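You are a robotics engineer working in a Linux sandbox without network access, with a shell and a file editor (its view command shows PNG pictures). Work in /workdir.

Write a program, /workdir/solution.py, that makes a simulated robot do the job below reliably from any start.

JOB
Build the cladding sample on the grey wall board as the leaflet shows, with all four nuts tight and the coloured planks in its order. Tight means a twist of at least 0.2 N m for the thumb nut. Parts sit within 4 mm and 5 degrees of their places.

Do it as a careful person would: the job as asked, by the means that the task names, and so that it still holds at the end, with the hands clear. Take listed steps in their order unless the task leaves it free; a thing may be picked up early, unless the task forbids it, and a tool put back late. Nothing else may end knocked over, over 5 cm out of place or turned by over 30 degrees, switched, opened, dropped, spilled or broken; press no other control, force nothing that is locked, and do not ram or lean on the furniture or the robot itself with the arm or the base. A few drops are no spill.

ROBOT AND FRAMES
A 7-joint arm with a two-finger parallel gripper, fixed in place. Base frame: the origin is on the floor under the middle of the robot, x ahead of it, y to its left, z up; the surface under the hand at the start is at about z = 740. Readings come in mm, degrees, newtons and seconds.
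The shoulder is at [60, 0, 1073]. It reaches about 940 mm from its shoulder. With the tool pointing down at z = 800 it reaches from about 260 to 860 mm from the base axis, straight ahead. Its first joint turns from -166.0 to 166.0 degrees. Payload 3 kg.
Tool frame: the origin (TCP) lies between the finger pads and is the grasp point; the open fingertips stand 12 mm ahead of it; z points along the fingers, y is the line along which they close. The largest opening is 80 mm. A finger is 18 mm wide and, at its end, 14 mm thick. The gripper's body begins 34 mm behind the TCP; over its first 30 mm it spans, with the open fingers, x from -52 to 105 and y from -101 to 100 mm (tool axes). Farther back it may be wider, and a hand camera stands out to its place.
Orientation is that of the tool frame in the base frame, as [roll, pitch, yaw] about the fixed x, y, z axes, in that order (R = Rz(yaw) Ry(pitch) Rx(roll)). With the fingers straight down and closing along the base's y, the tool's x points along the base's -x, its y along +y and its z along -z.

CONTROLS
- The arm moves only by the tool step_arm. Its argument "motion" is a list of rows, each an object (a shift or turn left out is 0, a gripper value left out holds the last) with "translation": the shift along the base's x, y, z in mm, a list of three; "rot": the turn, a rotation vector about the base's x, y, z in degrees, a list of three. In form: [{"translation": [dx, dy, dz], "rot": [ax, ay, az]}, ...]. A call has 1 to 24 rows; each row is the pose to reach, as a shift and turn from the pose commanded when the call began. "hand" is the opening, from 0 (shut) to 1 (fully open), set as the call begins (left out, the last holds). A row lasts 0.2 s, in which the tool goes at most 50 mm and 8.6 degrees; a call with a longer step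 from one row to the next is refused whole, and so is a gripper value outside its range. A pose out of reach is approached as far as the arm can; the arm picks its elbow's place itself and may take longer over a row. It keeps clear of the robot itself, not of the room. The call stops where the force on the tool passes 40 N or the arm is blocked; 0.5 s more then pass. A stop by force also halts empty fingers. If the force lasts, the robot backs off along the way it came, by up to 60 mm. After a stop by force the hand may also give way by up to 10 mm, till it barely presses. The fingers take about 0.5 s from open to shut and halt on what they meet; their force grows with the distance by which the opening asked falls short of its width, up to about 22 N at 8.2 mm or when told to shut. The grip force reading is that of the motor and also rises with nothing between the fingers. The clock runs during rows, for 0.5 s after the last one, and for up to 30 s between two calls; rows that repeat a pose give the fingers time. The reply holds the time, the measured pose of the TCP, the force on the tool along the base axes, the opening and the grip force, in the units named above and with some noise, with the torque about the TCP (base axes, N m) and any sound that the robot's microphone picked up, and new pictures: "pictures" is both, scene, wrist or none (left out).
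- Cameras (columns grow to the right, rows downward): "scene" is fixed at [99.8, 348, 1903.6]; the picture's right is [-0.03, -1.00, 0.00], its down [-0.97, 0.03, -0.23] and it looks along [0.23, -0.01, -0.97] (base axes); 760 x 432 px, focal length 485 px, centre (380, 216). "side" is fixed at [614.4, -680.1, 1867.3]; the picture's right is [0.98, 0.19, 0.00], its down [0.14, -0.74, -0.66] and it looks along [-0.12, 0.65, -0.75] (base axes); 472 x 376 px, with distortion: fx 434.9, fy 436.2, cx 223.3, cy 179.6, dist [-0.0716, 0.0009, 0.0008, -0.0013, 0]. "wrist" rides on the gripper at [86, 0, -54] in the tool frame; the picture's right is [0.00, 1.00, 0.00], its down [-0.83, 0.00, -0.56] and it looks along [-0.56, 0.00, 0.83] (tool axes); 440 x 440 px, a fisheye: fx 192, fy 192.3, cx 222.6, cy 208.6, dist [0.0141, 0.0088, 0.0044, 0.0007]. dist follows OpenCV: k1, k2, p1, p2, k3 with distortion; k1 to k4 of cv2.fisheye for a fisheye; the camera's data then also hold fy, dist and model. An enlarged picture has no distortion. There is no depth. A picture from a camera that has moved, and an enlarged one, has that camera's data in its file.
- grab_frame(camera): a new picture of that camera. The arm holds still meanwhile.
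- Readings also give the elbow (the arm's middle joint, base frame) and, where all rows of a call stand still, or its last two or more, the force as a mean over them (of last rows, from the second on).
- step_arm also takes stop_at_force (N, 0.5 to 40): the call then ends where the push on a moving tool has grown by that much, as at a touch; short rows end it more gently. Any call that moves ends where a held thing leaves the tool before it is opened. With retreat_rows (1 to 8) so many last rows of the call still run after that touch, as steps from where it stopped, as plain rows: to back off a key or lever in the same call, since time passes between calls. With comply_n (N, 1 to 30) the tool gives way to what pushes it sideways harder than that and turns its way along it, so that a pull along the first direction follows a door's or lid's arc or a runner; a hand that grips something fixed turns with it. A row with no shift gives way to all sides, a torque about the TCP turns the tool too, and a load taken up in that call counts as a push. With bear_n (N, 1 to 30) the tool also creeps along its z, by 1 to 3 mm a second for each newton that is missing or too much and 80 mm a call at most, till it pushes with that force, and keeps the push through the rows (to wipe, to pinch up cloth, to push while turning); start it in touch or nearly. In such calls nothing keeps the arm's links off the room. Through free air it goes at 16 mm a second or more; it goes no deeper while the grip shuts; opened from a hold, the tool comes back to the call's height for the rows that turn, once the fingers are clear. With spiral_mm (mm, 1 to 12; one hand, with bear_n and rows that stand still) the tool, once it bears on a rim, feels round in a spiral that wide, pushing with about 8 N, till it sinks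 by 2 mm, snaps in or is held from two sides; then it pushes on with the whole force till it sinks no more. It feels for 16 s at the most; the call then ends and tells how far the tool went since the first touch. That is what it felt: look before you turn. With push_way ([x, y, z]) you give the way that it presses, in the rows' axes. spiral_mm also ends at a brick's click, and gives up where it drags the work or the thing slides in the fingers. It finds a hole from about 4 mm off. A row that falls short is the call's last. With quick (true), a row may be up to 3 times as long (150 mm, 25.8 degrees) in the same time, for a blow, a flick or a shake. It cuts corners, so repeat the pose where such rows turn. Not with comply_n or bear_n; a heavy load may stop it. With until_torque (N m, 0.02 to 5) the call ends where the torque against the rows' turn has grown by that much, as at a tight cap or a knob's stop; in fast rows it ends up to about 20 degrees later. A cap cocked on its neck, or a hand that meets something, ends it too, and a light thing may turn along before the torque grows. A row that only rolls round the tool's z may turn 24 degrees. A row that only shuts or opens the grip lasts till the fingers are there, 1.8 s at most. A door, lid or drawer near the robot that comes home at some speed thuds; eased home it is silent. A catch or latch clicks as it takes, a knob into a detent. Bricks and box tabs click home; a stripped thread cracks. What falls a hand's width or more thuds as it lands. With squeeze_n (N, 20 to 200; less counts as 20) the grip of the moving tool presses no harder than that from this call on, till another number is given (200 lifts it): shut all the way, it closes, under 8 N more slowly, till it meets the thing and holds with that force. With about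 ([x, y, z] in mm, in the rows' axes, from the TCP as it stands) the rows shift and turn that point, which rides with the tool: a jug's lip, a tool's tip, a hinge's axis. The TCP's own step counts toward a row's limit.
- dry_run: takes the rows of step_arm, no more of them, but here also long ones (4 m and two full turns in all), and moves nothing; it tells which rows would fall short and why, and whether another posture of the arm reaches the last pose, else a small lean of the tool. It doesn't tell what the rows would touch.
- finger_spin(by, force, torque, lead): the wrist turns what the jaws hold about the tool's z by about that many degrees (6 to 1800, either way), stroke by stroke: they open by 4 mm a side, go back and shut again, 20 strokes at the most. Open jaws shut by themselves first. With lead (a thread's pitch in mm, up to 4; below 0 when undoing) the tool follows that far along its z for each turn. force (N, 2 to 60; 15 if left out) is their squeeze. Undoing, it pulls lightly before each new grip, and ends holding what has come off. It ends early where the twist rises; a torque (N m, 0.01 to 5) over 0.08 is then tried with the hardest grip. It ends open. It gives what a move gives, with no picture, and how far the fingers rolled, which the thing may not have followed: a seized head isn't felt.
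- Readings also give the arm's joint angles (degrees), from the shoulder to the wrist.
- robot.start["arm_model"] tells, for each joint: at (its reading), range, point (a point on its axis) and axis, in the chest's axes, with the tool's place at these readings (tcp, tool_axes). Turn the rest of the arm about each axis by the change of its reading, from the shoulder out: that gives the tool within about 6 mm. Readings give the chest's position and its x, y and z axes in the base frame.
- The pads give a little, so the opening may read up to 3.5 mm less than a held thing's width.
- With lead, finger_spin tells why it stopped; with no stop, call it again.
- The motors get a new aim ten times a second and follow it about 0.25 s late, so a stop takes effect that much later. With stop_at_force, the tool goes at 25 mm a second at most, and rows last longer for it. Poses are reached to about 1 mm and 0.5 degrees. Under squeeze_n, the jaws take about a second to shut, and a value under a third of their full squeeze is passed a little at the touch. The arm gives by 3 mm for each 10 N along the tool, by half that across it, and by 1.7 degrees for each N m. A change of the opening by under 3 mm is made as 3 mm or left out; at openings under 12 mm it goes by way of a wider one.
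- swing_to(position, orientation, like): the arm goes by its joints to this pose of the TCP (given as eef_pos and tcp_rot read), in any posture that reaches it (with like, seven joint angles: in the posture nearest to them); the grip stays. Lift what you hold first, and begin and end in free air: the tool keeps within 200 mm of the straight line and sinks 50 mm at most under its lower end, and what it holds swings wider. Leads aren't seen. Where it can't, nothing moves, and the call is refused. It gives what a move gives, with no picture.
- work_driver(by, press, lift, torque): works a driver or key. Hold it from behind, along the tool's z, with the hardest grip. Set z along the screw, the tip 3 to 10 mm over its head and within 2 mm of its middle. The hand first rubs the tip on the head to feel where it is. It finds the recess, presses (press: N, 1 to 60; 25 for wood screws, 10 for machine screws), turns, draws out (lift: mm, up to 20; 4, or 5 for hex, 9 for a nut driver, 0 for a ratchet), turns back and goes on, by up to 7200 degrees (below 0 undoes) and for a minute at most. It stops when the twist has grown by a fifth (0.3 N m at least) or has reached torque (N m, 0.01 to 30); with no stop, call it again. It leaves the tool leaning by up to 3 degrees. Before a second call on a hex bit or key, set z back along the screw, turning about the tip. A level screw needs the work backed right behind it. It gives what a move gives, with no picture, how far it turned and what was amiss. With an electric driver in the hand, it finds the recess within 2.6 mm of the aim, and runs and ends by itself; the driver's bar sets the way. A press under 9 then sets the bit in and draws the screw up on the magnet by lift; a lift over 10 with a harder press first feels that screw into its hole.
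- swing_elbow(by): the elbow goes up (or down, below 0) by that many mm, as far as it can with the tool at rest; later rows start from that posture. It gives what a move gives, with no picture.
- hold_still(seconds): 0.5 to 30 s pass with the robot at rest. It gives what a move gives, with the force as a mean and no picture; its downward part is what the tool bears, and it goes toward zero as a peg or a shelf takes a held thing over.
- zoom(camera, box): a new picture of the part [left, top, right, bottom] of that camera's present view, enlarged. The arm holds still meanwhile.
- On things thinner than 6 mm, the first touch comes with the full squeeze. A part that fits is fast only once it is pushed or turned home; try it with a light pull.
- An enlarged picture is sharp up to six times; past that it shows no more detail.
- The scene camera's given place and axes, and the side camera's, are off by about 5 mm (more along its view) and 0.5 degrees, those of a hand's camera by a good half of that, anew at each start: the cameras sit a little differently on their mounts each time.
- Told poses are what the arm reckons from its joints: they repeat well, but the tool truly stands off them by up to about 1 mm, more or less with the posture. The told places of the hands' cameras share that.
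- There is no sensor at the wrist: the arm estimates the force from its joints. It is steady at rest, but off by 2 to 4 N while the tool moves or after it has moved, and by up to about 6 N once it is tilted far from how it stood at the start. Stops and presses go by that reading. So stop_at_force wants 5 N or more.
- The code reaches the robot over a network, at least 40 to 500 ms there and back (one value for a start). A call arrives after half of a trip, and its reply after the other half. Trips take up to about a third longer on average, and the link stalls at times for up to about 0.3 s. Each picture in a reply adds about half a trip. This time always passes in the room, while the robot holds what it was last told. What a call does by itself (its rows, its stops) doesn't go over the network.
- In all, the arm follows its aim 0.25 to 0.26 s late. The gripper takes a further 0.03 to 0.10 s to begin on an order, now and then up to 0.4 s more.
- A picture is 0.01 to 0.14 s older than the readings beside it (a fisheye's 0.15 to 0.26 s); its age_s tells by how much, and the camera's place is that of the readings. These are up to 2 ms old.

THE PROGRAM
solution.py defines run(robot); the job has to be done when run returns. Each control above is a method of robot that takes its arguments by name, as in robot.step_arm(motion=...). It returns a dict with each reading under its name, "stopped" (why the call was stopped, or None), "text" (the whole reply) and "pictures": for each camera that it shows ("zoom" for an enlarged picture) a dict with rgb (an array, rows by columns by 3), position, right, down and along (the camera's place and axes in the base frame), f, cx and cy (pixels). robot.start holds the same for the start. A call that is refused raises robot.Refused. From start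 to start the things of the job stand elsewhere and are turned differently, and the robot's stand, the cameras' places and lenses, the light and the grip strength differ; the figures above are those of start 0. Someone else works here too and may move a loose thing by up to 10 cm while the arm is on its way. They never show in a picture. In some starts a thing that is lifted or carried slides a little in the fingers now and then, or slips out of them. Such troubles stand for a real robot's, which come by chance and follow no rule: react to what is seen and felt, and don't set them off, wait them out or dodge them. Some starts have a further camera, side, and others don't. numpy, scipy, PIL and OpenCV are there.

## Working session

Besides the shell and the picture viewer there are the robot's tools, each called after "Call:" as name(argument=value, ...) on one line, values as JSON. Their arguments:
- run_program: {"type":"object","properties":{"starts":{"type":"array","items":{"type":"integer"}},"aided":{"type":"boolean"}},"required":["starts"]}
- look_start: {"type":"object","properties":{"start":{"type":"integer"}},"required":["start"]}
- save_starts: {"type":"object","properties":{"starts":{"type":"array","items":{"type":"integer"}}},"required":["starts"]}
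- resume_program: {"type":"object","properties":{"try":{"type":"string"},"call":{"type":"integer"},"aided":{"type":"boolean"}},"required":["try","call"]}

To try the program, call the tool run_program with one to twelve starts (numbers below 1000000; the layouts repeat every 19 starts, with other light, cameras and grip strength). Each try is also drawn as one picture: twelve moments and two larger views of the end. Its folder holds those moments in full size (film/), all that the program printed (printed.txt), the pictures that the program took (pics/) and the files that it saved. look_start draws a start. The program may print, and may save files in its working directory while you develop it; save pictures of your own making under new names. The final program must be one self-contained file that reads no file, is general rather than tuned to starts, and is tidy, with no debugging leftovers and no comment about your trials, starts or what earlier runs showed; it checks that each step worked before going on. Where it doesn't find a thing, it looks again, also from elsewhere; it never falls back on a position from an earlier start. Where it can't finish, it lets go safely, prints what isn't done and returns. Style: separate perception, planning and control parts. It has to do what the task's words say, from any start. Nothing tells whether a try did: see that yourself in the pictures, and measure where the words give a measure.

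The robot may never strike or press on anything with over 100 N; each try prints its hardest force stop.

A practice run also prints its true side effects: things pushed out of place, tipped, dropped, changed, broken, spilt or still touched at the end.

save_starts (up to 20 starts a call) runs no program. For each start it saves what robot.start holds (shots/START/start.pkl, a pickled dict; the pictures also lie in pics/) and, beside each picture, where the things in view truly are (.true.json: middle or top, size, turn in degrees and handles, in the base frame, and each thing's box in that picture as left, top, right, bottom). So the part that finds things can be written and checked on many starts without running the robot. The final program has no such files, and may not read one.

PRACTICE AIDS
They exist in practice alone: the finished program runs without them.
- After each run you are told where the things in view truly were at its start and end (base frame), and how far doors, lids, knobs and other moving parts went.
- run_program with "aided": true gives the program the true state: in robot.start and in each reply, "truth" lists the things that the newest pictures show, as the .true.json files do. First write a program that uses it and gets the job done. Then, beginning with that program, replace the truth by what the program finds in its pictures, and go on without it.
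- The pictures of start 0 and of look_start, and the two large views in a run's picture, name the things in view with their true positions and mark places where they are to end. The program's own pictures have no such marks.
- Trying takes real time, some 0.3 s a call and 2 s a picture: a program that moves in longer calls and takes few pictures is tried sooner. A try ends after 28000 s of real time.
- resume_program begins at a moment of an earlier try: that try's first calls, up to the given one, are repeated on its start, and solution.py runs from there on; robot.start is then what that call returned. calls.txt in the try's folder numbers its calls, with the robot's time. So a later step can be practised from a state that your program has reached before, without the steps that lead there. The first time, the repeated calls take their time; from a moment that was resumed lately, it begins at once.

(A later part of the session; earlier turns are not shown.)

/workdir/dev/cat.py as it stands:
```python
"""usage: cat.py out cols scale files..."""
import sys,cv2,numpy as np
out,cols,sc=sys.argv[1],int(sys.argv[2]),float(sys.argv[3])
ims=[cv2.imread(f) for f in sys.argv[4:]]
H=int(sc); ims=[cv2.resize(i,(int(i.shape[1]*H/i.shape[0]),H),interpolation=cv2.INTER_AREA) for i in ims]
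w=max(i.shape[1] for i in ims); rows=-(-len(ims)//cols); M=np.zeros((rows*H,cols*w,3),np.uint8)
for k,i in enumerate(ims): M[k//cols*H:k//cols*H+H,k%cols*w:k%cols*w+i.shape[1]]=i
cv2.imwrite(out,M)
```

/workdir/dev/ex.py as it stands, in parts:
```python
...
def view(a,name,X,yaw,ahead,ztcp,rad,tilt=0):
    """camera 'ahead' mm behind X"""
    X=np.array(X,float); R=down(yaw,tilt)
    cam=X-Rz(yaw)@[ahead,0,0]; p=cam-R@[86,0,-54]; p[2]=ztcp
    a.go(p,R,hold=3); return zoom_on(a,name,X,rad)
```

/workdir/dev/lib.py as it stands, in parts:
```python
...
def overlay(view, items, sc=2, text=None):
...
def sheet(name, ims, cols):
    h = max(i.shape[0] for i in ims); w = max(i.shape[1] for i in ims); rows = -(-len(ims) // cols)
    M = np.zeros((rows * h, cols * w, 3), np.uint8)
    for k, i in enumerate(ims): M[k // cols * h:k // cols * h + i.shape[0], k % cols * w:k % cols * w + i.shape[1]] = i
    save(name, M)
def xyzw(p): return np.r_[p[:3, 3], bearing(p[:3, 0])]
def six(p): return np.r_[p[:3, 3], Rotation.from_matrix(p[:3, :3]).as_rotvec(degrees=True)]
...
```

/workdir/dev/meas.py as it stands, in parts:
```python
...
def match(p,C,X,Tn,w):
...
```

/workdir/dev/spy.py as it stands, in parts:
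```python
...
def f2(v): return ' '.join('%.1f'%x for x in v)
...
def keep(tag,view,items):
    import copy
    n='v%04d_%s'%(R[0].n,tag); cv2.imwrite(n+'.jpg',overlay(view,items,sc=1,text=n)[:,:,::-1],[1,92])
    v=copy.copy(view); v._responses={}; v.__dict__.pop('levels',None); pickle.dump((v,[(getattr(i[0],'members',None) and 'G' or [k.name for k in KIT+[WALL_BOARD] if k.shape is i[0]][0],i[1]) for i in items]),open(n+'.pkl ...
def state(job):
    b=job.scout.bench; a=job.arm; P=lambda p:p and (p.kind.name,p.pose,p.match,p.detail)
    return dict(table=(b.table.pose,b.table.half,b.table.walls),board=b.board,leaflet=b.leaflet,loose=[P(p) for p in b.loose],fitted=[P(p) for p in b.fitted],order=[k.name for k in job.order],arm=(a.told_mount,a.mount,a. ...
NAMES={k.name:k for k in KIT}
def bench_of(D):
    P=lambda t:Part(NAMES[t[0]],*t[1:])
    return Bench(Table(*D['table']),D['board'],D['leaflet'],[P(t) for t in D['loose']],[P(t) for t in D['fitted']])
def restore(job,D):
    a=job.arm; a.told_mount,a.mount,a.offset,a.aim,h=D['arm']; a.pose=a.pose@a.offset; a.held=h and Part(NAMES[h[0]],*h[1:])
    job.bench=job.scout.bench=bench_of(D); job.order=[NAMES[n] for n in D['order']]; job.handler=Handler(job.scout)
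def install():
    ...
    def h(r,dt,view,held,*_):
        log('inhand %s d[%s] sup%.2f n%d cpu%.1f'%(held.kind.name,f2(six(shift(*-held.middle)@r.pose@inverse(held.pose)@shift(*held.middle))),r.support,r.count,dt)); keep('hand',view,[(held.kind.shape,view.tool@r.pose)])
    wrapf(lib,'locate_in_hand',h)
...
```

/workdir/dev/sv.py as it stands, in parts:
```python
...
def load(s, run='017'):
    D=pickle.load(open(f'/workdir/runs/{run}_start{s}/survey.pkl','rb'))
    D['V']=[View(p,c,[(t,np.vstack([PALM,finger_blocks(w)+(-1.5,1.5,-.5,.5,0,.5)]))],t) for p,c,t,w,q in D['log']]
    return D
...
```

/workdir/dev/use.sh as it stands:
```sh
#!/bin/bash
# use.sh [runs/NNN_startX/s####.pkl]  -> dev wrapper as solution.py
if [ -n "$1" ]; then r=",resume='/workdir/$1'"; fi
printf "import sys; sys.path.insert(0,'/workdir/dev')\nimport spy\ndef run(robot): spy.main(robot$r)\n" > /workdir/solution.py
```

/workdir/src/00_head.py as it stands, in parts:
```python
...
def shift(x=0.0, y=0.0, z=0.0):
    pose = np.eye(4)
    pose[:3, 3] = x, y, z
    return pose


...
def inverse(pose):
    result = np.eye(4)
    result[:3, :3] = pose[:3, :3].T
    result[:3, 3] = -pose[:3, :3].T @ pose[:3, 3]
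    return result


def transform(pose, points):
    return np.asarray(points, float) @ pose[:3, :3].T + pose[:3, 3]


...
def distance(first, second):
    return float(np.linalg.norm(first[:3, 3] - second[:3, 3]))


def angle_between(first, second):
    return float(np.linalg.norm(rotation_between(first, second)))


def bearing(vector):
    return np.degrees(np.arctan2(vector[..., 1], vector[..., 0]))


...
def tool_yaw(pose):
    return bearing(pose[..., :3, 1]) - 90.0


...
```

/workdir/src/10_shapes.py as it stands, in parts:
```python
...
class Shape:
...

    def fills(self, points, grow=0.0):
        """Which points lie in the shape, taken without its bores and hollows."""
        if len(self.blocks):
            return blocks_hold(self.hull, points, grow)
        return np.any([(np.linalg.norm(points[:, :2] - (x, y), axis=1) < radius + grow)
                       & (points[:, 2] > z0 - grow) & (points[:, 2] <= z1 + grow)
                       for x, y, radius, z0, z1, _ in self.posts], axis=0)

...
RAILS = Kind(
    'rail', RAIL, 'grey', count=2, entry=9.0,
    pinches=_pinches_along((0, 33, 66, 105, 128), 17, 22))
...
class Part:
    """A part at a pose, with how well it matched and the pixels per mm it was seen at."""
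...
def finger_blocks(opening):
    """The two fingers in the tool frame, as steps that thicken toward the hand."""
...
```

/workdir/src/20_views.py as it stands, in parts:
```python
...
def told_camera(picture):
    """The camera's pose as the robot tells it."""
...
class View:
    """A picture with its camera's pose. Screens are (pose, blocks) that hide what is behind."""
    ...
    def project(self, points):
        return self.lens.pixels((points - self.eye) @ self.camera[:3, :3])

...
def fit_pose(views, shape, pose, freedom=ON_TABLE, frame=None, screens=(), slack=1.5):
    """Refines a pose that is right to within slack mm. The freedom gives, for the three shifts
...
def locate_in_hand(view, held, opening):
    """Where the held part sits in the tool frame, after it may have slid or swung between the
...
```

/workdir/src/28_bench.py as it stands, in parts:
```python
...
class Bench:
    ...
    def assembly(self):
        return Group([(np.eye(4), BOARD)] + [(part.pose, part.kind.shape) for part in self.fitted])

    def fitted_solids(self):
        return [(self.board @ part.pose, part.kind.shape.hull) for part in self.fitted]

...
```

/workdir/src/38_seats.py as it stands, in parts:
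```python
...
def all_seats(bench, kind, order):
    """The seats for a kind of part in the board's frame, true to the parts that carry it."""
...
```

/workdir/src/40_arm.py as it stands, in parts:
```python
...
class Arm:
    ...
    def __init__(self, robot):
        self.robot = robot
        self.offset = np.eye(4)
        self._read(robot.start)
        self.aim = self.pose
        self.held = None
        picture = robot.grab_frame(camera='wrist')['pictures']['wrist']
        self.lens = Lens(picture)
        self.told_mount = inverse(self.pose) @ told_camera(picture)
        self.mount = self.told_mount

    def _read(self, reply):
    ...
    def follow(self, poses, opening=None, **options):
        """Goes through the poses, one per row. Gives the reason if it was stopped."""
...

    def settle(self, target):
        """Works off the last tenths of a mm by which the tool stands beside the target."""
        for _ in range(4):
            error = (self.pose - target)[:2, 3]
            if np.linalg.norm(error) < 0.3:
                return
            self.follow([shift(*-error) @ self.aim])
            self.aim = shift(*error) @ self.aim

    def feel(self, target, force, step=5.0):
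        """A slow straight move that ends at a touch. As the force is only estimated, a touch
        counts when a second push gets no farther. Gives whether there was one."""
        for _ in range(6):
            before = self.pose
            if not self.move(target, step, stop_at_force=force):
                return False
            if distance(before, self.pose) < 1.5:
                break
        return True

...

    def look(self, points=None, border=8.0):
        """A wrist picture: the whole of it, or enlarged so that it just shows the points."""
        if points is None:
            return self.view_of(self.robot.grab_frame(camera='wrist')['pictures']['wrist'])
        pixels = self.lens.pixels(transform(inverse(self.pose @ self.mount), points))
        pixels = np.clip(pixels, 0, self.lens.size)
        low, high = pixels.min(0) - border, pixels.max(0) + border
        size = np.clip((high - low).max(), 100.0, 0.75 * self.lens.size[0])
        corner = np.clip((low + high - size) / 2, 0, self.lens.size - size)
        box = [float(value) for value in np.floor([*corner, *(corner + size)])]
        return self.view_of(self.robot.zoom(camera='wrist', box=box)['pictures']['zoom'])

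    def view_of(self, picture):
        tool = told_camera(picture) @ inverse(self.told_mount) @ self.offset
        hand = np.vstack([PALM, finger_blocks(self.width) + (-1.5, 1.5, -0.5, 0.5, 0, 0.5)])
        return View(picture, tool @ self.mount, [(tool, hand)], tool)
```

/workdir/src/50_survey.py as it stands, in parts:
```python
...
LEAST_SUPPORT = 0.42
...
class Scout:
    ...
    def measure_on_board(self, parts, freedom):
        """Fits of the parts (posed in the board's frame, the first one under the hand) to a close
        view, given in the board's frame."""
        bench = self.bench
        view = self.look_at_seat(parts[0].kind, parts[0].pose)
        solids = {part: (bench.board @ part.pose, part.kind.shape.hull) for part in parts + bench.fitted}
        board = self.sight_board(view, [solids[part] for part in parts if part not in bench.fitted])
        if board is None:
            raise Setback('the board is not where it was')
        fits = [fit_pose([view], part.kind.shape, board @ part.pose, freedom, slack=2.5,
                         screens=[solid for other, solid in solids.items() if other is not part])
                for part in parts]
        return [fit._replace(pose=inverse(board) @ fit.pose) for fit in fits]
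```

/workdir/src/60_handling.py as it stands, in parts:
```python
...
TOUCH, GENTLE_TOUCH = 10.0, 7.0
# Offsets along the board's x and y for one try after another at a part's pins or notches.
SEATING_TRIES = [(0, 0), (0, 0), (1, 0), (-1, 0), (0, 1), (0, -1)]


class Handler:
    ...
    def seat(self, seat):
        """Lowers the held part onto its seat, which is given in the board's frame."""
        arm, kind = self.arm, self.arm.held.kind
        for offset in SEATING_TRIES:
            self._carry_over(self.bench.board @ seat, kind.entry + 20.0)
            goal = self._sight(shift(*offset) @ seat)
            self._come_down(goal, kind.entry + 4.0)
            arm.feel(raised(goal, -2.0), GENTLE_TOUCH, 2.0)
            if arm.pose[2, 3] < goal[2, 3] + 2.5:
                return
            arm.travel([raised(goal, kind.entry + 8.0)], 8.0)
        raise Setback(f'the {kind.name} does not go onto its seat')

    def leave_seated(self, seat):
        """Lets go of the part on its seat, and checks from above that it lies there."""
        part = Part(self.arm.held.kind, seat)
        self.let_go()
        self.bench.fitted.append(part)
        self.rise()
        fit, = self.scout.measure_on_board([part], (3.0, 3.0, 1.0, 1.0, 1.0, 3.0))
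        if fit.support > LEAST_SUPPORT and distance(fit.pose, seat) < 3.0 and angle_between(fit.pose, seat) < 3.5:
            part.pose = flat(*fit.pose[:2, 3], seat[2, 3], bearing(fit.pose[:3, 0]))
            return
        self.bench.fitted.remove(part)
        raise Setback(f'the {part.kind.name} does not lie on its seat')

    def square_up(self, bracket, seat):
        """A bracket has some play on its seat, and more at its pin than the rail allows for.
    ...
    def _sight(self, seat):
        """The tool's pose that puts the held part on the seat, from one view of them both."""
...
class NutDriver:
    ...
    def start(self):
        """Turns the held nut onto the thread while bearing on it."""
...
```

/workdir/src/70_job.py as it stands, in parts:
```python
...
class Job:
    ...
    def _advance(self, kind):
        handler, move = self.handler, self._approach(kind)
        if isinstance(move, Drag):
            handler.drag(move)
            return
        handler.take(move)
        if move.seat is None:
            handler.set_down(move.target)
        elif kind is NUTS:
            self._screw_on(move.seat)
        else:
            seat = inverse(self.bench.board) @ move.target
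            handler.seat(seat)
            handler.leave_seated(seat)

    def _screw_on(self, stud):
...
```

```bash
cd /workdir; d=runs/024_start20; grep -E 'SPIRAL|rot err|feel' $d/events.log | cut -c1-330; python3 - <<'E'
import cv2,glob
f=sorted(glob.glob('/workdir/runs/024_start20/v*_rest.jpg'))
import numpy as np
cv2.imwrite('/tmp/a.png',np.hstack([cv2.resize(cv2.imread(x)[60:330,150:290],None,fx=3.3,fy=3.3,interpolation=cv2.INTER_CUBIC) for x in f]))
E
```

```text
[719 1245s] feel True off[0.2 0.4 10.0] w21.7
[719 1245s] rot err [-0.04 -0.28  0.17]
[721 1251s] SPIRAL -2.6 1.2 -1.2 | stopped in row 3: it sank and bears again, or is held from two sides; the commanded pose is now the measured one | : [240.0, -160.0]
[722 1253s] feel False off[0.0 -0.4 -0.1] w21.7
[727 1259s] feel True off[0.4 -0.3 10.7] w21.7
[727 1259s] rot err [ 0.04 -0.21  0.05]
[728 1265s] SPIRAL -1.3 2.2 -0.3 | stopped in row 3: it sank and bears again, or is held from two sides; the commanded pose is now the measured one | he tool's z of: [240.0, -160.0]
[729 1267s] feel False off[0.1 -0.3 -0.0] w21.7
[734 1273s] feel True off[0.6 0.1 10.6] w21.7
[734 1273s] rot err [-0.2  -0.01 -0.07]
[735 1277s] SPIRAL -2.8 1.5 -0.3 | stopped in row 3: it sank and bears again, or is held from two sides; the commanded pose is now the measured one | he tool's z of: [240.0, -160.0]
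[736 1279s] feel False off[0.4 0.5 -0.1] w21.7
[741 1286s] feel True off[0.3 -0.1 10.3] w21.7
[741 1286s] rot err [-0.1   0.06 -0.04]
[743 1291s] SPIRAL -0.9 1.9 -0.6 | stopped in row 3: it sank and bears again, or is held from two sides; the commanded pose is now the measured one | he tool's z of: [240.0, -160.0]
[744 1293s] feel False off[0.1 -0.4 0.2] w21.7
[749 1300s] feel True off[0.0 0.7 9.9] w21.7
[749 1300s] rot err [-0.01  0.26  0.02]
[750 1302s] SPIRAL -0.7 1.2 -0.9 | stopped in row 3: it sank and bears again, or is held from two sides; the commanded pose is now the measured one | he tool's z of: [240.0, -160.0]
[751 1304s] feel False off[0.2 -0.4 -0.1] w21.7
[756 1312s] feel True off[-0.5 1.0 2.1] w21.7
[756 1312s] rot err [ 0.08 -0.05  0.04]
[757 1314s] feel False off[0.9 -0.8 -0.4] w21.7
```

View /tmp/a.png

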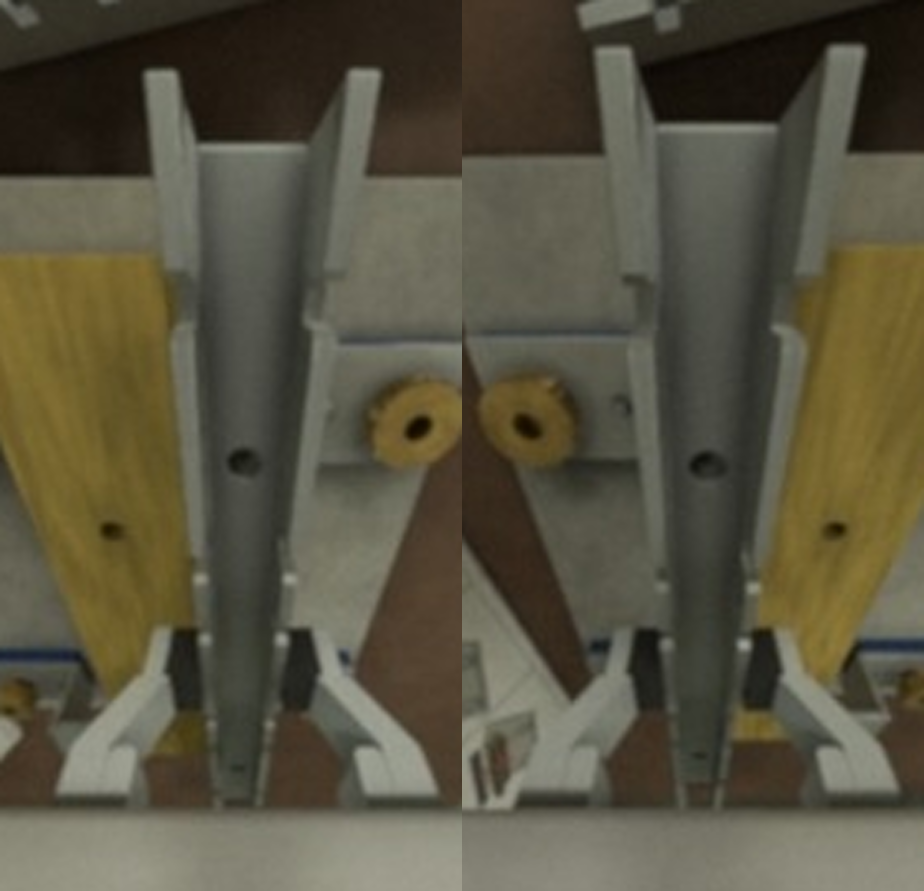

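```bash
cd /workdir; cat > dev/t10.py <<'E'
from spy import *
D=pickle.load(open('/workdir/runs/023_start20/s0713.pkl','rb')); b=bench_of(D)
import glob
for f in sorted(glob.glob('/workdir/runs/024_start20/v*_hand.pkl'))[::2]+['/workdir/runs/021_start20/v0558_hand.pkl']:
    v,items=pickle.load(open(f,'rb')); hp=items[0][1]; sh=NAMES[items[0][0]].shape
    scr=[(hp,sh.hull)]
    A=b.assembly(); out=[]
    for name,shape,fr in (('level',A,NEAR_LEVEL),('free',A,(4,4,4,2,2,2)),('board level',BOARD,NEAR_LEVEL),('board free',BOARD,(4,4,4,2,2,2))):
        ft=fit_pose([v],shape,b.board,fr,screens=scr+(b.fitted_solids() if shape is BOARD else []),slack=2.5)
        rel=inverse(ft.pose)@hp
        out.append('%s: %s tilt %s s%.2f'%(name,f2(rel[:3,3]),'%.2f %.2f'%tuple(six(inverse(b.board)@ft.pose)[3:5]),ft.support))
    print(f[-16:-9],f2((inverse(b.board)@v.tool)[:3,0]),' | '.join(out))
E
python3 dev/t10.py
```

```text
0/v0716 1.0 0.0 -0.0 level: 3.2 -44.1 79.9 tilt 0.00 0.00 s0.91 | free: 3.3 -44.2 79.9 tilt -0.05 -0.11 s0.90 | board level: 3.0 -44.0 79.7 tilt 0.00 0.00 s0.98 | board free: 2.9 -42.6 80.4 tilt 0.46 0.01 s0.98
0/v0731 1.0 0.0 -0.1 level: 2.8 -43.8 79.0 tilt 0.00 0.00 s0.90 | free: 2.8 -44.0 79.0 tilt -0.08 -0.05 s0.90 | board level: 2.7 -43.7 79.0 tilt 0.00 0.00 s0.97 | board free: 2.5 -42.1 79.7 tilt 0.53 0.04 s0.98
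0/v0746 1.0 0.0 -0.1 level: 3.1 45.2 79.4 tilt 0.00 0.00 s0.89 | free: 3.3 45.2 79.5 tilt -0.05 -0.09 s0.90 | board level: 3.1 45.4 79.3 tilt 0.00 0.00 s0.96 | board free: 3.1 47.4 78.3 tilt 0.63 0.02 s0.97
0/v0558 1.0 -0.0 -0.0 level: 1.1 0.1 62.0 tilt 0.00 0.00 s0.93 | free: 1.3 0.0 62.1 tilt -0.05 -0.13 s0.94 | board level: 1.1 0.3 61.8 tilt 0.00 0.00 s1.00 | board free: 1.1 0.8 61.8 tilt 0.16 0.03 s1.00
```

```bash
cd /workdir; cat > dev/t10.py <<'E'
from spy import *
D=pickle.load(open('/workdir/runs/023_start20/s0713.pkl','rb')); b=bench_of(D)
import glob
hf=sorted(glob.glob('/workdir/runs/024_start20/v*_hand.pkl'))
ims=[]
for f,h in zip(sorted(glob.glob('/workdir/runs/024_start20/v*_rest.pkl')),hf[::3]):
    v0,items=pickle.load(open(h,'rb')); held=inverse(v0.tool)@items[0][1]
    v,_=pickle.load(open(f,'rb'))
    fh=locate_in_hand(v,Part(RAILS,held),22); hp=v.tool@fh.pose
    ft=fit_pose([v],b.assembly(),b.board,NEAR_LEVEL,screens=[(hp,RAIL.hull)],slack=2.5)
    print(f2(six(inverse(held)@fh.pose)),'| rail on board',f2(six(inverse(ft.pose)@hp)),ft.support,'| board',f2(xyzw(ft.pose)))
    br=min([p for p in b.fitted if p.kind is BRACKETS],key=lambda p:np.linalg.norm(transform(ft.pose@p.pose,BRACKET_PIN)-v.eye))
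    im=overlay(v,[(RAIL,hp),(BRACKET,ft.pose@br.pose,(0,255,0))],sc=7); x,y=(v.project(transform(ft.pose@br.pose,BRACKET_PIN))*7).astype(int)
    ims+=[im[y-300:y+250,x-350:x+350],overlay(v,[],sc=7)[y-300:y+250,x-350:x+350]]
sheet('/tmp/a.png',ims,2)
E
python3 dev/t10.py
```

```text
-0.1 0.0 0.0 0.0 0.1 -0.0 | rail on board 2.4 -43.4 58.9 0.1 0.4 -179.9 0.8911111111111111 | board 465.6 441.3 759.5 -52.6
0.0 -0.0 0.0 0.0 0.0 -0.0 | rail on board 3.2 45.8 59.0 0.1 0.2 179.8 0.8933333333333333 | board 465.9 441.8 759.4 -52.7
```

View /tmp/a.png

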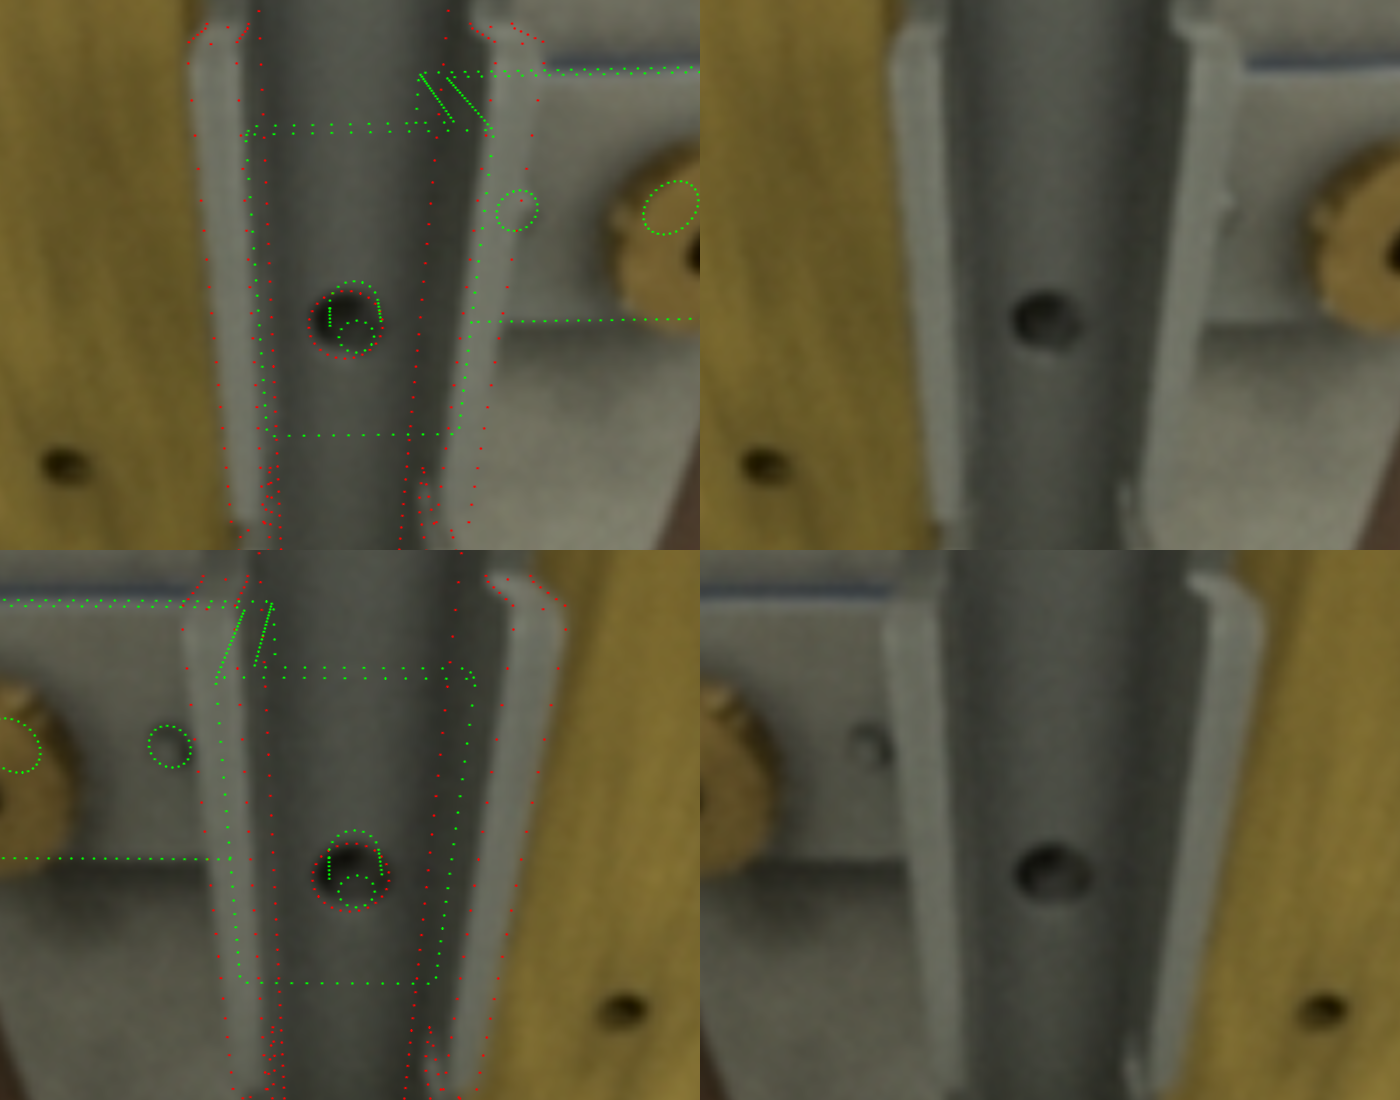

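```bash
cd /workdir; sed -n 1,10p runs/024_start20/calls.log | cut -c1-110; cat > dev/t10.py <<'E'
from spy import *
D=pickle.load(open('/workdir/runs/023_start20/s0713.pkl','rb')); b=bench_of(D)
import glob
for h in sorted(glob.glob('/workdir/runs/024_start20/v*_hand.pkl'))[:1]+sorted(glob.glob('/workdir/runs/024_start20/v*_rest.pkl'))[:1]:
    v0,items=pickle.load(open(h,'rb'))
    print('told from view',(v0.tool@inverse(D['arm'][2]))[:3,3])
    if items: held=inverse(v0.tool)@items[0][1]; print('held',f2(six(held)), 'state held',f2(six(D['arm'][4][1])))
print([f2(xyzw(s)) for s in all_seats(b,RAILS,None)], f2(xyzw(b.board)))
E
python3 dev/t10.py
```

```text
 .715  2  p[451.9, 384.4, 861.5] w21.7 g39 F[-1.5, -1.4, 0.4] T-0.07  
[716 1239s] inhand rail d[-0.0 -0.0 -0.0 0.0 -0.0 0.0] sup0.78 n829 cpu0.5
[716 1239s] board d[-0.6 -0.1 0.1 -0.0] sup0.91 n900 cpu0.2
 .717  5 {'stop_at_force': 10.0} p[451.9, 385.5, 845.6] w21.7 g39 F[-1.1, 0.4, -0.1] T0.16  
 .718  8 {'stop_at_force': 7} p[452.2, 385.5, 840.8] w21.7 g39 F[-0.1, -0.7, 1.7] T0.09 stopped in row 7: the 
 .719  6 {'stop_at_force': 7} p[452.1, 385.5, 840.7] w21.7 g39 F[-0.5, -0.4, 1.3] T0.06 stopped in row 3: the 
[719 1245s] feel True off[0.2 0.4 10.0] w21.7
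[719 1245s] rot err [-0.04 -0.28  0.17]
 .721  3 {'bear_n': 10.0, 'spiral_mm': 2.0} p[449.3, 386.3, 831.5] w21.7 g39 F[-0.8, -0.3, 1.1] T0.06 stopped 
[721 1251s] SPIRAL -2.6 1.2 -1.2 | stopped in row 3: it sank and bears again, or is held from two sides; the c
told from view [454.08 383.   862.34]
held -34.1 -0.0 23.5 0.2 -177.8 0.0 state held -34.1 -0.0 23.5 0.1 -177.8 0.0
told from view [454.33 384.09 841.07]
['0.3 -44.7 50.0 -0.0', '-0.1 44.8 50.0 -0.1'] 465.8 441.0 760.0 -52.6
```

```bash
cd /workdir; ls runs/021_start20/pics | head -20 | tr '\n' ' '; for f in runs/021_start20/pics/60[67]_*.json runs/021_start20/pics/615_zoom.json; do echo $f; cat $f | tr -d ' \n' | cut -c1-600; echo; done
```

```text
604_zoom.json 604_zoom.png 605_wrist.json 605_wrist.png 607_wrist.json 607_wrist.png 608_zoom.json 608_zoom.png 616_zoom.json 616_zoom.png 622_zoom.json 622_zoom.png 628_zoom.json 628_zoom.png 630_wrist.json 630_wrist.png 631_zoom.json 631_zoom.png 640_zoom.json 640_zoom.png runs/021_start20/pics/607_wrist.json
{"position":[683.7,13.1,898.0],"right":[-0.5844,0.8115,-0.0011],"down":[0.6707,0.4838,0.5622],"along":[0.4567,0.3279,-0.8271],"f":192.0,"cx":222.6,"cy":208.6,"fy":192.3,"dist":[0.0141,0.0088,0.0044,0.0007],"model":"fisheye","age_s":0.216}

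runs/021_start20/pics/615_zoom.json
cat: runs/021_start20/pics/615_zoom.json: No such file or directory
```

```bash
cd /workdir; for f in runs/021_start20/pics/{608,616}_zoom.json; do cat $f | tr -d ' \n' | cut -c1-600; echo; done; python3 - <<'E'
import sys; sys.path.insert(0,'dev')
from spy import *
import json,glob
D=pickle.load(open('/workdir/runs/023_start20/s0713.pkl','rb'))
print('told mount',D['arm'][0][:3], six(D['arm'][0]))
for d in sorted(glob.glob('shots/*/start.pkl'))[:3]:
    s=pickle.load(open(d,'rb')); t=shift(*s['eef_pos']); t[:3,:3]=Rotation.from_euler('xyz',s['tcp_rot'],degrees=True).as_matrix()
    print(d,six(inverse(t)@told_camera(s['pictures']['wrist'])),s['tcp_rot'])
E
head -5 runs/019_start20/calls.log
```

```text
{"position":[683.6,13.3,898.2],"right":[-0.5846,0.8114,-0.0016],"down":[0.6704,0.4841,0.5623],"along":[0.457,0.3276,-0.827],"f":102.6,"cx":219.8,"cy":219.8,"age_s":0.227}

{"position":[518.9,372.2,912.3],"right":[-0.7959,-0.6055,0.0016],"down":[-0.5003,0.6592,0.5615],"along":[-0.341,0.4461,-0.8274],"f":102.6,"cx":219.8,"cy":219.8,"age_s":0.223}

told mount [[ -0.    -0.83  -0.56  84.5 ]
 [  1.    -0.     0.    -0.2 ]
 [ -0.    -0.56   0.83 -54.5 ]] [ 84.5   -0.2  -54.5  -26.79 -26.7   87.11]
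shots/0/start.pkl [ 85.4   -1.   -54.4  -26.81 -26.84  87.12] [-180.0, 0.0, -180.0]
shots/1/start.pkl [ 84.9    0.6  -54.5  -26.85 -26.79  87.07] [-180.0, 0.0, 180.0]
shots/10/start.pkl [ 85.9    0.8  -54.6  -26.78 -26.81  87.04] [180.0, 0.0, 179.8]
 .2  2 {'hand': 1.0} p[70.6, 467.9, 1079.9] w80.1 F[-1.1, -0.4, 1.4] T-0.01  
 .4  17  p[351.4, 342.9, 1079.6] w80.1 F[-0.6, -0.2, 0.9] T-0.01  
 .6  13 {'hand': 1.0} p[481.9, 387.9, 959.7] w80.1 F[-2.2, -1.3, 0.7] T0.04  
 .8  7 {'hand': 1.0} p[465.5, 426.2, 899.9] w80.1 F[-1.0, 0.2, 1.7] T-0.03  
 .10  7 {'hand': 1.0} p[457.5, 444.5, 980.5] w80.1 F[-0.9, -0.2, 1.5] T-0.03  
```

```bash
cd /workdir; cat > dev/t10.py <<'E'
from spy import *
import glob,re
d='/workdir/runs/019_start20/'
D=pickle.load(open(d+'s0546.pkl','rb'))
P={}
for l in open(d+'calls.log'):
    m=re.match(r' \.(\d+) .* p\[([^\]]*)\]',l)
    if m: P[int(m[1])]=np.array(eval(m[2]))
rows=[]
for f in sorted(glob.glob(d+'v*.pkl')):
    n=int(f[-len(f.split('/')[-1]):][1:5])
    if n<30: continue
    v,_=pickle.load(open(f,'rb')); p=P[max(k for k in P if k<n)]
    t=v.tool@inverse(D['arm'][2]); e=t[:3,3]-p
    rows.append((tool_yaw(t),*e,*(t[:3,:3].T@e),*p))
rows=np.array(sorted(rows)); print(rows[::5].round(1))
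E
python3 dev/t10.py
```

```text
[[-269.8    1.5   -1.6    0.6    1.6   -1.5   -0.6  272.3  301.8  830.1]
 [-263.7    1.6   -1.7    0.4    1.9   -1.4   -0.4   69.7  484.3  824.4]
 [-236.1    2.6   -1.6    0.6    2.8   -1.2   -0.6  342.5  716.5  824.1]
 [-232.6    2.4   -1.2    0.3    2.4   -1.2   -0.4  340.   455.1  819.4]
 [-202.6    3.4   -0.8    0.5    3.5   -0.6   -0.5  105.9  724.6  824.2]
 [-114.4    2.2    1.1    1.1    2.2    1.6    0.1  278.9  727.4  865.5]
 [ -21.2    0.1    0.5    0.3    0.1    0.6   -0.3  591.4  431.7  801.9]
 [ -17.1    0.4    0.6    0.4   -0.2    0.7   -0.3  483.6  573.6  800.3]
 [ -10.7    0.     0.3    0.2    0.1    0.3   -0.1  435.7  311.7  800.5]
 [ -10.3   -0.3    0.4    0.3    0.4    0.3   -0.3  330.   454.5  796.4]
 [  35.6    0.1   -0.4    0.2    0.1   -0.4   -0.2  752.6   63.8  843.5]
 [  37.     0.1   -0.8    0.1    0.4   -0.7   -0.1  557.3  403.   871.5]
 [  37.6    0.2   -0.9    0.2    0.4   -0.9   -0.2  445.9  316.   818.9]
 [  37.8    0.3   -0.9    0.     0.3   -0.9   -0.   583.1  423.   842.4]
 [  60.2    0.5   -1.2    0.5    0.8   -1.1   -0.5  209.2  394.2  830.2]
 [  83.2    1.    -1.8    0.4    1.6   -1.2   -0.4  438.8  309.1  867. ]]
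```

```bash
cd /workdir; cat > solution.py <<'E'
import numpy as np
from scipy.spatial.transform import Rotation
def run(robot):
    np.set_printoptions(precision=2,suppress=True)
    def show(r,k):
        p=r['pictures'][k]; A=np.column_stack([p['right'],p['down'],p['along']])
        if 'eef_pos' not in r: print('no readings',list(r)); return
        R=Rotation.from_euler('xyz',r['tcp_rot'],degrees=True).as_matrix()
        print(k,r['eef_pos'],r['tcp_rot'],R.T@(np.array(p['position'])-r['eef_pos']),Rotation.from_matrix(R.T@A).as_rotvec(degrees=True))
    show(robot.grab_frame(camera='wrist'),'wrist')
    for a in (60,60,-180):
        n=abs(a)//8+1
        r=robot.step_arm(motion=[{'rot':[0,0,a*(i+1)/n]} for i in range(n)]); print(r['eef_pos'],r['tcp_rot'])
        show(robot.zoom(camera='wrist',box=[100,100,300,300]),'zoom')
    show(robot.grab_frame(camera='wrist'),'wrist')
E
```

```text
(no output)
```

Call:
run_program(starts=[20])

```text
start 20: the program ran to its end; ended at 10 s after 8 calls; force stops 0; side effects: none; picture: runs/025_start20/film.png
truly, at the start (base frame, mm): wall board middle [460.0, 444.0, 767.0], turned -52.0 degrees; thermal pad middle [324.0, 671.0, 745.0], turned -81.0 degrees; wall bracket middle [29.0, 645.0, 764.0], turned -6.0 degrees; thermal pad middle [69.0, 486.0, 745.0], turned 6.0 degrees; wall bracket middle [163.0, 551.0, 764.0], turned -135.0 degrees; thermal pad middle [103.0, 727.0, 745.0], turned 157.0 degrees; wall bracket middle [177.0, 637.0, 764.0], turned -158.0 degrees; thermal pad middle [418.0, 763.0, 745.0], turned -145.0 degrees; wall bracket middle [304.0, 837.0, 764.0], turned 81.0 degrees; insulation slab middle [754.0, 66.0, 760.0], turned 35.0 degrees; carrier rail middle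 [279.0, 538.0, 752.0], turned 45.0 degrees; carrier rail middle [535.0, 244.0, 752.0], turned 46.0 degrees; white plank middle [657.0, 189.0, 750.0], turned -47.0 degrees; green plank middle [535.0, 94.0, 750.0], turned -49.0 degrees; red plank middle [770.0, 291.0, 750.0], turned -11.0 degrees; black plank middle [611.0, 124.0, 750.0], turned -43.0 degrees
truly, at the end (base frame, mm): wall board middle [460.0, 444.0, 767.0], turned -52.0 degrees; thermal pad middle [324.0, 671.0, 745.0], turned -81.0 degrees; wall bracket middle [29.0, 645.0, 764.0], turned -6.0 degrees; thermal pad middle [69.0, 486.0, 745.0], turned 6.0 degrees; wall bracket middle [163.0, 551.0, 764.0], turned -135.0 degrees; thermal pad middle [103.0, 727.0, 745.0], turned 157.0 degrees; wall bracket middle [177.0, 637.0, 764.0], turned -158.0 degrees; thermal pad middle [418.0, 763.0, 745.0], turned -145.0 degrees; wall bracket middle [304.0, 837.0, 764.0], turned 81.0 degrees; insulation slab middle [754.0, 66.0, 760.0], turned 35.0 degrees; carrier rail middle [279.0, 538.0, 752.0], turned 45.0 degrees; carrier rail middle [535.0, 244.0, 752.0], turned 46.0 degrees; white plank middle [657.0, 189.0, 750.0], turned -47.0 degrees; green plank middle [535.0, 94.0, 750.0], turned -49.0 degrees; red plank middle [770.0, 291.0, 750.0], turned -11.0 degrees; black plank middle [611.0, 124.0, 750.0], turned -43.0 degrees
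no readings ['stopped', 'text', 'taken', 'pictures']
[70.8, 468.3, 1040.7] [180.0, -0.2, -119.9]
no readings ['stopped', 'text', '1.72 times; it has an f, cx and cy of its own', 'pictures']
[70.5, 468.3, 1040.6] [180.0, 0.1, -60.0]
no readings ['stopped', 'text', '1.72 times; it has an f, cx and cy of its own', 'pictures']
[70.7, 467.7, 1040.5] [-179.8, -0.2, 126.4]
no readings ['stopped', 'text', '1.72 times; it has an f, cx and cy of its own', 'pictures']
no readings ['stopped', 'text', 'taken', 'pictures']
```

```bash
cd /workdir; python3 - <<'E'
p='/workdir/src/40_arm.py'; s=open(p).read()
s=s.replace("""        self.told_mount = inverse(self.pose) @ told_camera(picture)
        self.mount = self.told_mount
""","""        self.mount = inverse(self.pose) @ told_camera(picture)
""")
a=s.index("    def look(self"); 
s=s[:a]+'''    def look(self, points=None, border=8.0):
        """A wrist picture: the whole of it, or enlarged so that it just shows the points."""
        box = None if points is None else self._box_around(points, border)
        if box is None:
            picture = self.robot.grab_frame(camera='wrist')['pictures']['wrist']
        else:
            picture = self.robot.zoom(camera='wrist', box=box)['pictures']['zoom']
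        hand = np.vstack([PALM, finger_blocks(self.width) + (-1.5, 1.5, -0.5, 0.5, 0, 0.5)])
        return View(picture, self.pose @ self.mount, [(self.pose, hand)], self.pose)

    def _box_around(self, points, border):
        """The part of the picture to enlarge, or None if that would show no more detail."""
        pixels = self.lens.pixels(transform(inverse(self.pose @ self.mount), points))
        pixels = np.clip(pixels, 0, self.lens.size)
        low, high = pixels.min(0) - border, pixels.max(0) + border
        size = max((high - low).max(), 100.0)
        if size > 0.6 * self.lens.size[0]:
            return None
        corner = np.clip((low + high - size) / 2, 0, self.lens.size - size)
        return [float(value) for value in np.floor([*corner, *(corner + size)])]
'''
a=s.index("    def settle("); b=s.index("    def feel(")
s=s[:a]+'''    def settle(self, target):
        """Works off the last tenths of a mm by which the fingers stand to one side of the target."""
        across = target[:3, 1]
        for _ in range(5):
            error = (self.pose - target)[:3, 3] @ across
            if abs(error) < 0.2:
                return
            self.follow([shift(*-0.5 * error * across) @ self.aim])

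    def search_hole(self):
        """Bears down and feels round in a small spiral until the tool sinks."""
        self.follow([self.aim] * 3, bear_n=9.0, spiral_mm=2.5, push_way=[0.0, 0.0, -1.0])

'''+s[b:]
open(p,'w').write(s)
p='/workdir/src/60_handling.py'; s=open(p).read()
s=s.replace("""# Offsets along the board's x and y for one try after another at a part's pins or notches.
SEATING_TRIES = [(0, 0), (0, 0), (1, 0), (-1, 0), (0, 1), (0, -1)]
""","")
s=s.replace("""        for offset in SEATING_TRIES:""","""        for searching in (False, False, True, False, True, True):""")
s=s.replace("self._sight(shift(*offset) @ seat)","self._sight(seat)")
s=s.replace("""            if arm.pose[2, 3] < goal[2, 3] + 2.5:
                return
""","""            if searching and arm.pose[2, 3] > goal[2, 3] + 2.5:
                arm.search_hole()
            if arm.pose[2, 3] < goal[2, 3] + 2.5:
                return
""")
open(p,'w').write(s)
p='/workdir/src/70_job.py'; s=open(p).read()
s=s.replace("""            handler.leave_seated(seat)
""","""            part = handler.leave_seated(seat)
            if kind is BRACKETS:
                handler.square_up(part, seat)
""")
open(p,'w').write(s)
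p='/workdir/src/60_handling.py'; s=open(p).read()
s=s.replace("""bearing(fit.pose[:3, 0]))
            return
        self.bench.fitted.remove""","""bearing(fit.pose[:3, 0]))
            return part
        self.bench.fitted.remove""")
open(p,'w').write(s)
p='/workdir/dev/spy.py'; s=open(p).read()
s=s.replace("arm=(a.told_mount,a.mount","arm=(None,a.mount")
s=s.replace("a=job.arm; a.told_mount,a.mount,a.offset,a.aim,h=D['arm']; a.pose=a.pose@a.offset;","a=job.arm; old,a.mount,a.offset,a.aim,h=D['arm']\n    if old is not None: a.aim=a.aim@inverse(a.offset); a.offset=np.eye(4)\n    a.pose=a.pose@a.offset;")
s=s.replace("keep('hand',view,[(held.kind.shape,view.tool@r.pose)])","keep('hand',view,[(held.kind.shape,view.tool@r.pose)])")
open(p,'w').write(s)
E
grep -n "view_of\|told_mount" src/*.py; dev/use.sh runs/021_start20/s0570.pkl
```

```text
(no output)
```

Call:
resume_program(try="021_start20", call=570)

```text
start 20: the program ran to its end; ended at 1117 s after 42 calls; force stops 0; side effects: none; picture: runs/026_start20/film.png
truly, at the start (base frame, mm): wall board middle [460.0, 444.0, 767.0], turned -52.0 degrees; thermal pad middle [324.0, 671.0, 745.0], turned -81.0 degrees; wall bracket middle [29.0, 645.0, 764.0], turned -6.0 degrees; thermal pad middle [69.0, 486.0, 745.0], turned 6.0 degrees; wall bracket middle [163.0, 551.0, 764.0], turned -135.0 degrees; thermal pad middle [103.0, 727.0, 745.0], turned 157.0 degrees; wall bracket middle [177.0, 637.0, 764.0], turned -158.0 degrees; thermal pad middle [418.0, 763.0, 745.0], turned -145.0 degrees; wall bracket middle [304.0, 837.0, 764.0], turned 81.0 degrees; insulation slab middle [754.0, 66.0, 760.0], turned 35.0 degrees; carrier rail middle [279.0, 538.0, 752.0], turned 45.0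 degrees; carrier rail middle [535.0, 244.0, 752.0], turned 46.0 degrees; white plank middle [657.0, 189.0, 750.0], turned -47.0 degrees; green plank middle [535.0, 94.0, 750.0], turned -49.0 degrees; red plank middle [770.0, 291.0, 750.0], turned -11.0 degrees; black plank middle [611.0, 124.0, 750.0], turned -43.0 degrees
truly, at the end (base frame, mm): wall board middle [464.0, 443.0, 767.0], turned -53.0 degrees; thermal pad middle [480.0, 568.0, 765.0], turned -53.0 degrees; wall bracket middle [578.0, 417.0, 794.0], turned -53.0 degrees; thermal pad middle [589.0, 425.0, 765.0], turned -53.0 degrees; wall bracket middle [459.0, 326.0, 794.0], turned 129.0 degrees; thermal pad middle [339.0, 460.0, 765.0], turned 128.0 degrees; wall bracket middle [350.0, 468.0, 794.0], turned 126.0 degrees; thermal pad middle [448.0, 317.0, 765.0], turned 128.0 degrees; wall bracket middle [469.0, 560.0, 794.0], turned -53.0 degrees; insulation slab middle [465.0, 442.0, 780.0], turned 127.0 degrees; carrier rail middle [500.0, 470.0, 822.0], turned 128.0 degrees; carrier rail middle [428.0, 415.0, 822.0], turned 128.0 degrees; white plank middle [657.0, 189.0, 750.0], turned -47.0 degrees; green plank middle [535.0, 94.0, 750.0], turned -49.0 degrees; red plank middle [770.0, 291.0, 750.0], turned -11.0 degrees; black plank middle [611.0, 124.0, 750.0], turned -43.0 degrees
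[612] the rail does not lie on its seat
EXC Unfinished('the rail does not lie on its seat')
calls 612 real 97 cpu 5
```

```bash
cd /workdir; d=runs/026_start20; grep -vE '^ |^Tr|^lib' $d/events.log | cut -c1-130 | head -32; f=($d/v*_on.jpg); python3 dev/cat.py /tmp/a.png 2 700 ${f[@]}
```

```text
[571 1054s] ADVANCE rail
[571 1054s] plan rail seat c1.4 tilt-0 tw20 s0.00 w22 p6.0 at 536.0 243.0 740.0 46.2 429.5 413.8 810.0 127.5 cpu0.1
[573 1057s] take_in cpu0.9 missing []
[574 1057s] plan rail seat c0.9 tilt-0 tw20 s0.00 w22 p6.0 at 534.3 242.7 740.0 46.1 429.5 413.8 810.0 127.5 cpu0.1
[577 1064s] feel False off[0.1 -0.2 -0.2] w33.9
[579 1067s] feel False off[-0.6 -0.1 0.6] w21.7
[582 1071s] inhand rail d[-1.3 0.0 0.7 -0.0 0.2 -0.2] sup0.74 n790 cpu0.5
[582 1071s] board d[-0.7 -1.1 -1.0 0.1] sup0.91 n900 cpu0.2
[585 1077s] feel True off[0.6 -0.0 9.4] w21.7
[588 1079s] inhand rail d[0.2 -0.2 1.0 -0.0 2.0 0.4] sup0.75 n832 cpu0.4
[588 1079s] board d[-0.3 -0.3 -1.3 -0.1] sup0.91 n900 cpu0.1
[591 1085s] feel True off[0.5 0.8 3.8] w21.7
[593 1088s] feel False off[-0.2 -0.2 -0.6] w31.8
[595 1089s] board d[0.0 0.3 -0.9 -0.0] sup0.88 n900 cpu0.2
[595 1089s] onboard rail d[0.5 -0.2 0.8 -0.2 -0.1 -0.1] z50.8 sup0.84 n900
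[595 1089s] ADVANCE rail
[595 1089s] plan rail seat c2.1 tilt-0 tw-25 s0.00 w22 p6.0 at 280.9 537.5 740.0 45.0 499.6 469.1 810.0 127.2 cpu0.1
[597 1093s] take_in cpu0.5 missing []
[598 1093s] close rail d[-0.0 0.3 0.0 -0.2] sup0.87 n900
[598 1093s] plan rail seat c1.4 tilt-0 tw-26 s0.00 w22 p6.0 at 279.7 537.1 740.0 44.8 499.6 469.1 810.0 127.2 cpu0.1
[601 1099s] feel False off[0.7 -0.1 0.7] w34.6
[603 1102s] feel False off[0.8 -0.7 -0.1] w21.7
[606 1108s] inhand rail d[-0.7 -0.1 0.7 0.0 -0.4 0.0] sup0.73 n666 cpu0.4
[606 1108s] board d[-0.0 -0.8 -0.9 0.4] sup0.93 n900 cpu0.2
[608 1112s] feel False off[0.5 0.5 2.0] w21.7
[610 1116s] feel False off[-0.1 -0.2 -0.2] w31.8
[612 1117s] board d[0.4 0.4 -1.0 -0.3] sup0.81 n900 cpu0.3
[612 1117s] onboard rail d[-0.1 1.5 0.1 3.8 0.3 0.2] z50.1 sup0.82 n900
[612 1117s] SETBACK the rail does not lie on its seat
[612 1117s] Traceback (most recent call last):

During handling of the above exception, another exception occurred:
```

View /tmp/a.png

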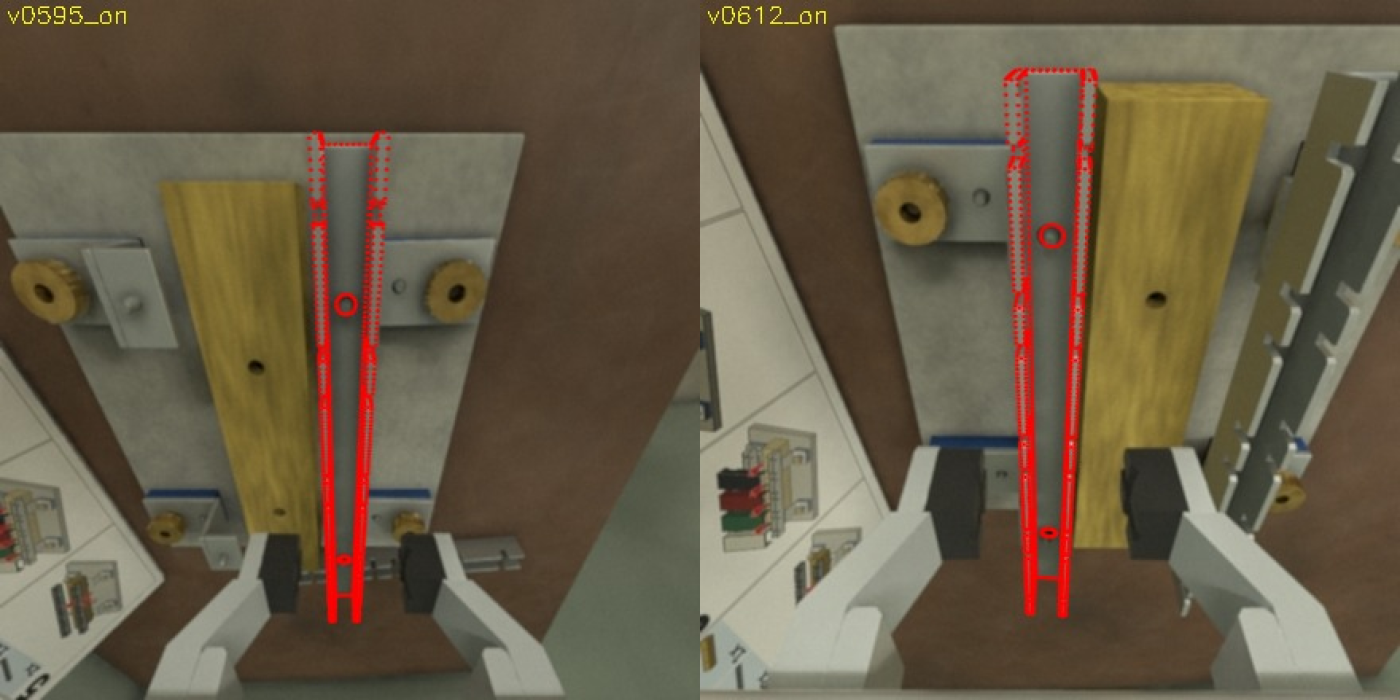

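```bash
cd /workdir; python3 - <<'E'
p='/workdir/src/60_handling.py'; s=open(p).read()
s=s.replace("""        fit, = self.scout.measure_on_board([part], (3.0, 3.0, 1.0, 1.0, 1.0, 3.0))
        if fit.support > LEAST_SUPPORT and distance(fit.pose, seat) < 3.0 and angle_between(fit.pose, seat) < 3.5:
""","""        fit, = self.scout.measure_on_board([part], (3.0, 3.0, 1.0, part.kind is not RAILS, 1.0, 3.0))
        if fit.support > LEAST_SUPPORT and part.kind.shape.stray(fit.pose, seat) < 3.8:
""")
open(p,'w').write(s)
p='/workdir/src/10_shapes.py'; s=open(p).read()
s=s.replace("""    def fills(self, points""","""    def stray(self, first, second):
        \"\"\"How far its farthest corner lies apart in two poses.\"\"\"
        apart = transform(first, self.corners) - transform(second, self.corners)
        return float(np.linalg.norm(apart, axis=1).max())

    def fills(self, points""",1)
open(p,'w').write(s)
p='/workdir/src/50_survey.py'; s=open(p).read()
s=s.replace("board @ part.pose, freedom, slack=2.5,","board @ part.pose, freedom, board, slack=2.5,")
open(p,'w').write(s)
E
ls runs/026_start20/s*; dev/use.sh runs/026_start20/s0595.pkl
```

```text
runs/026_start20/s0571.pkl
runs/026_start20/s0595.pkl
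runs/026_start20/s0612.pkl
runs/026_start20/solution.py
```

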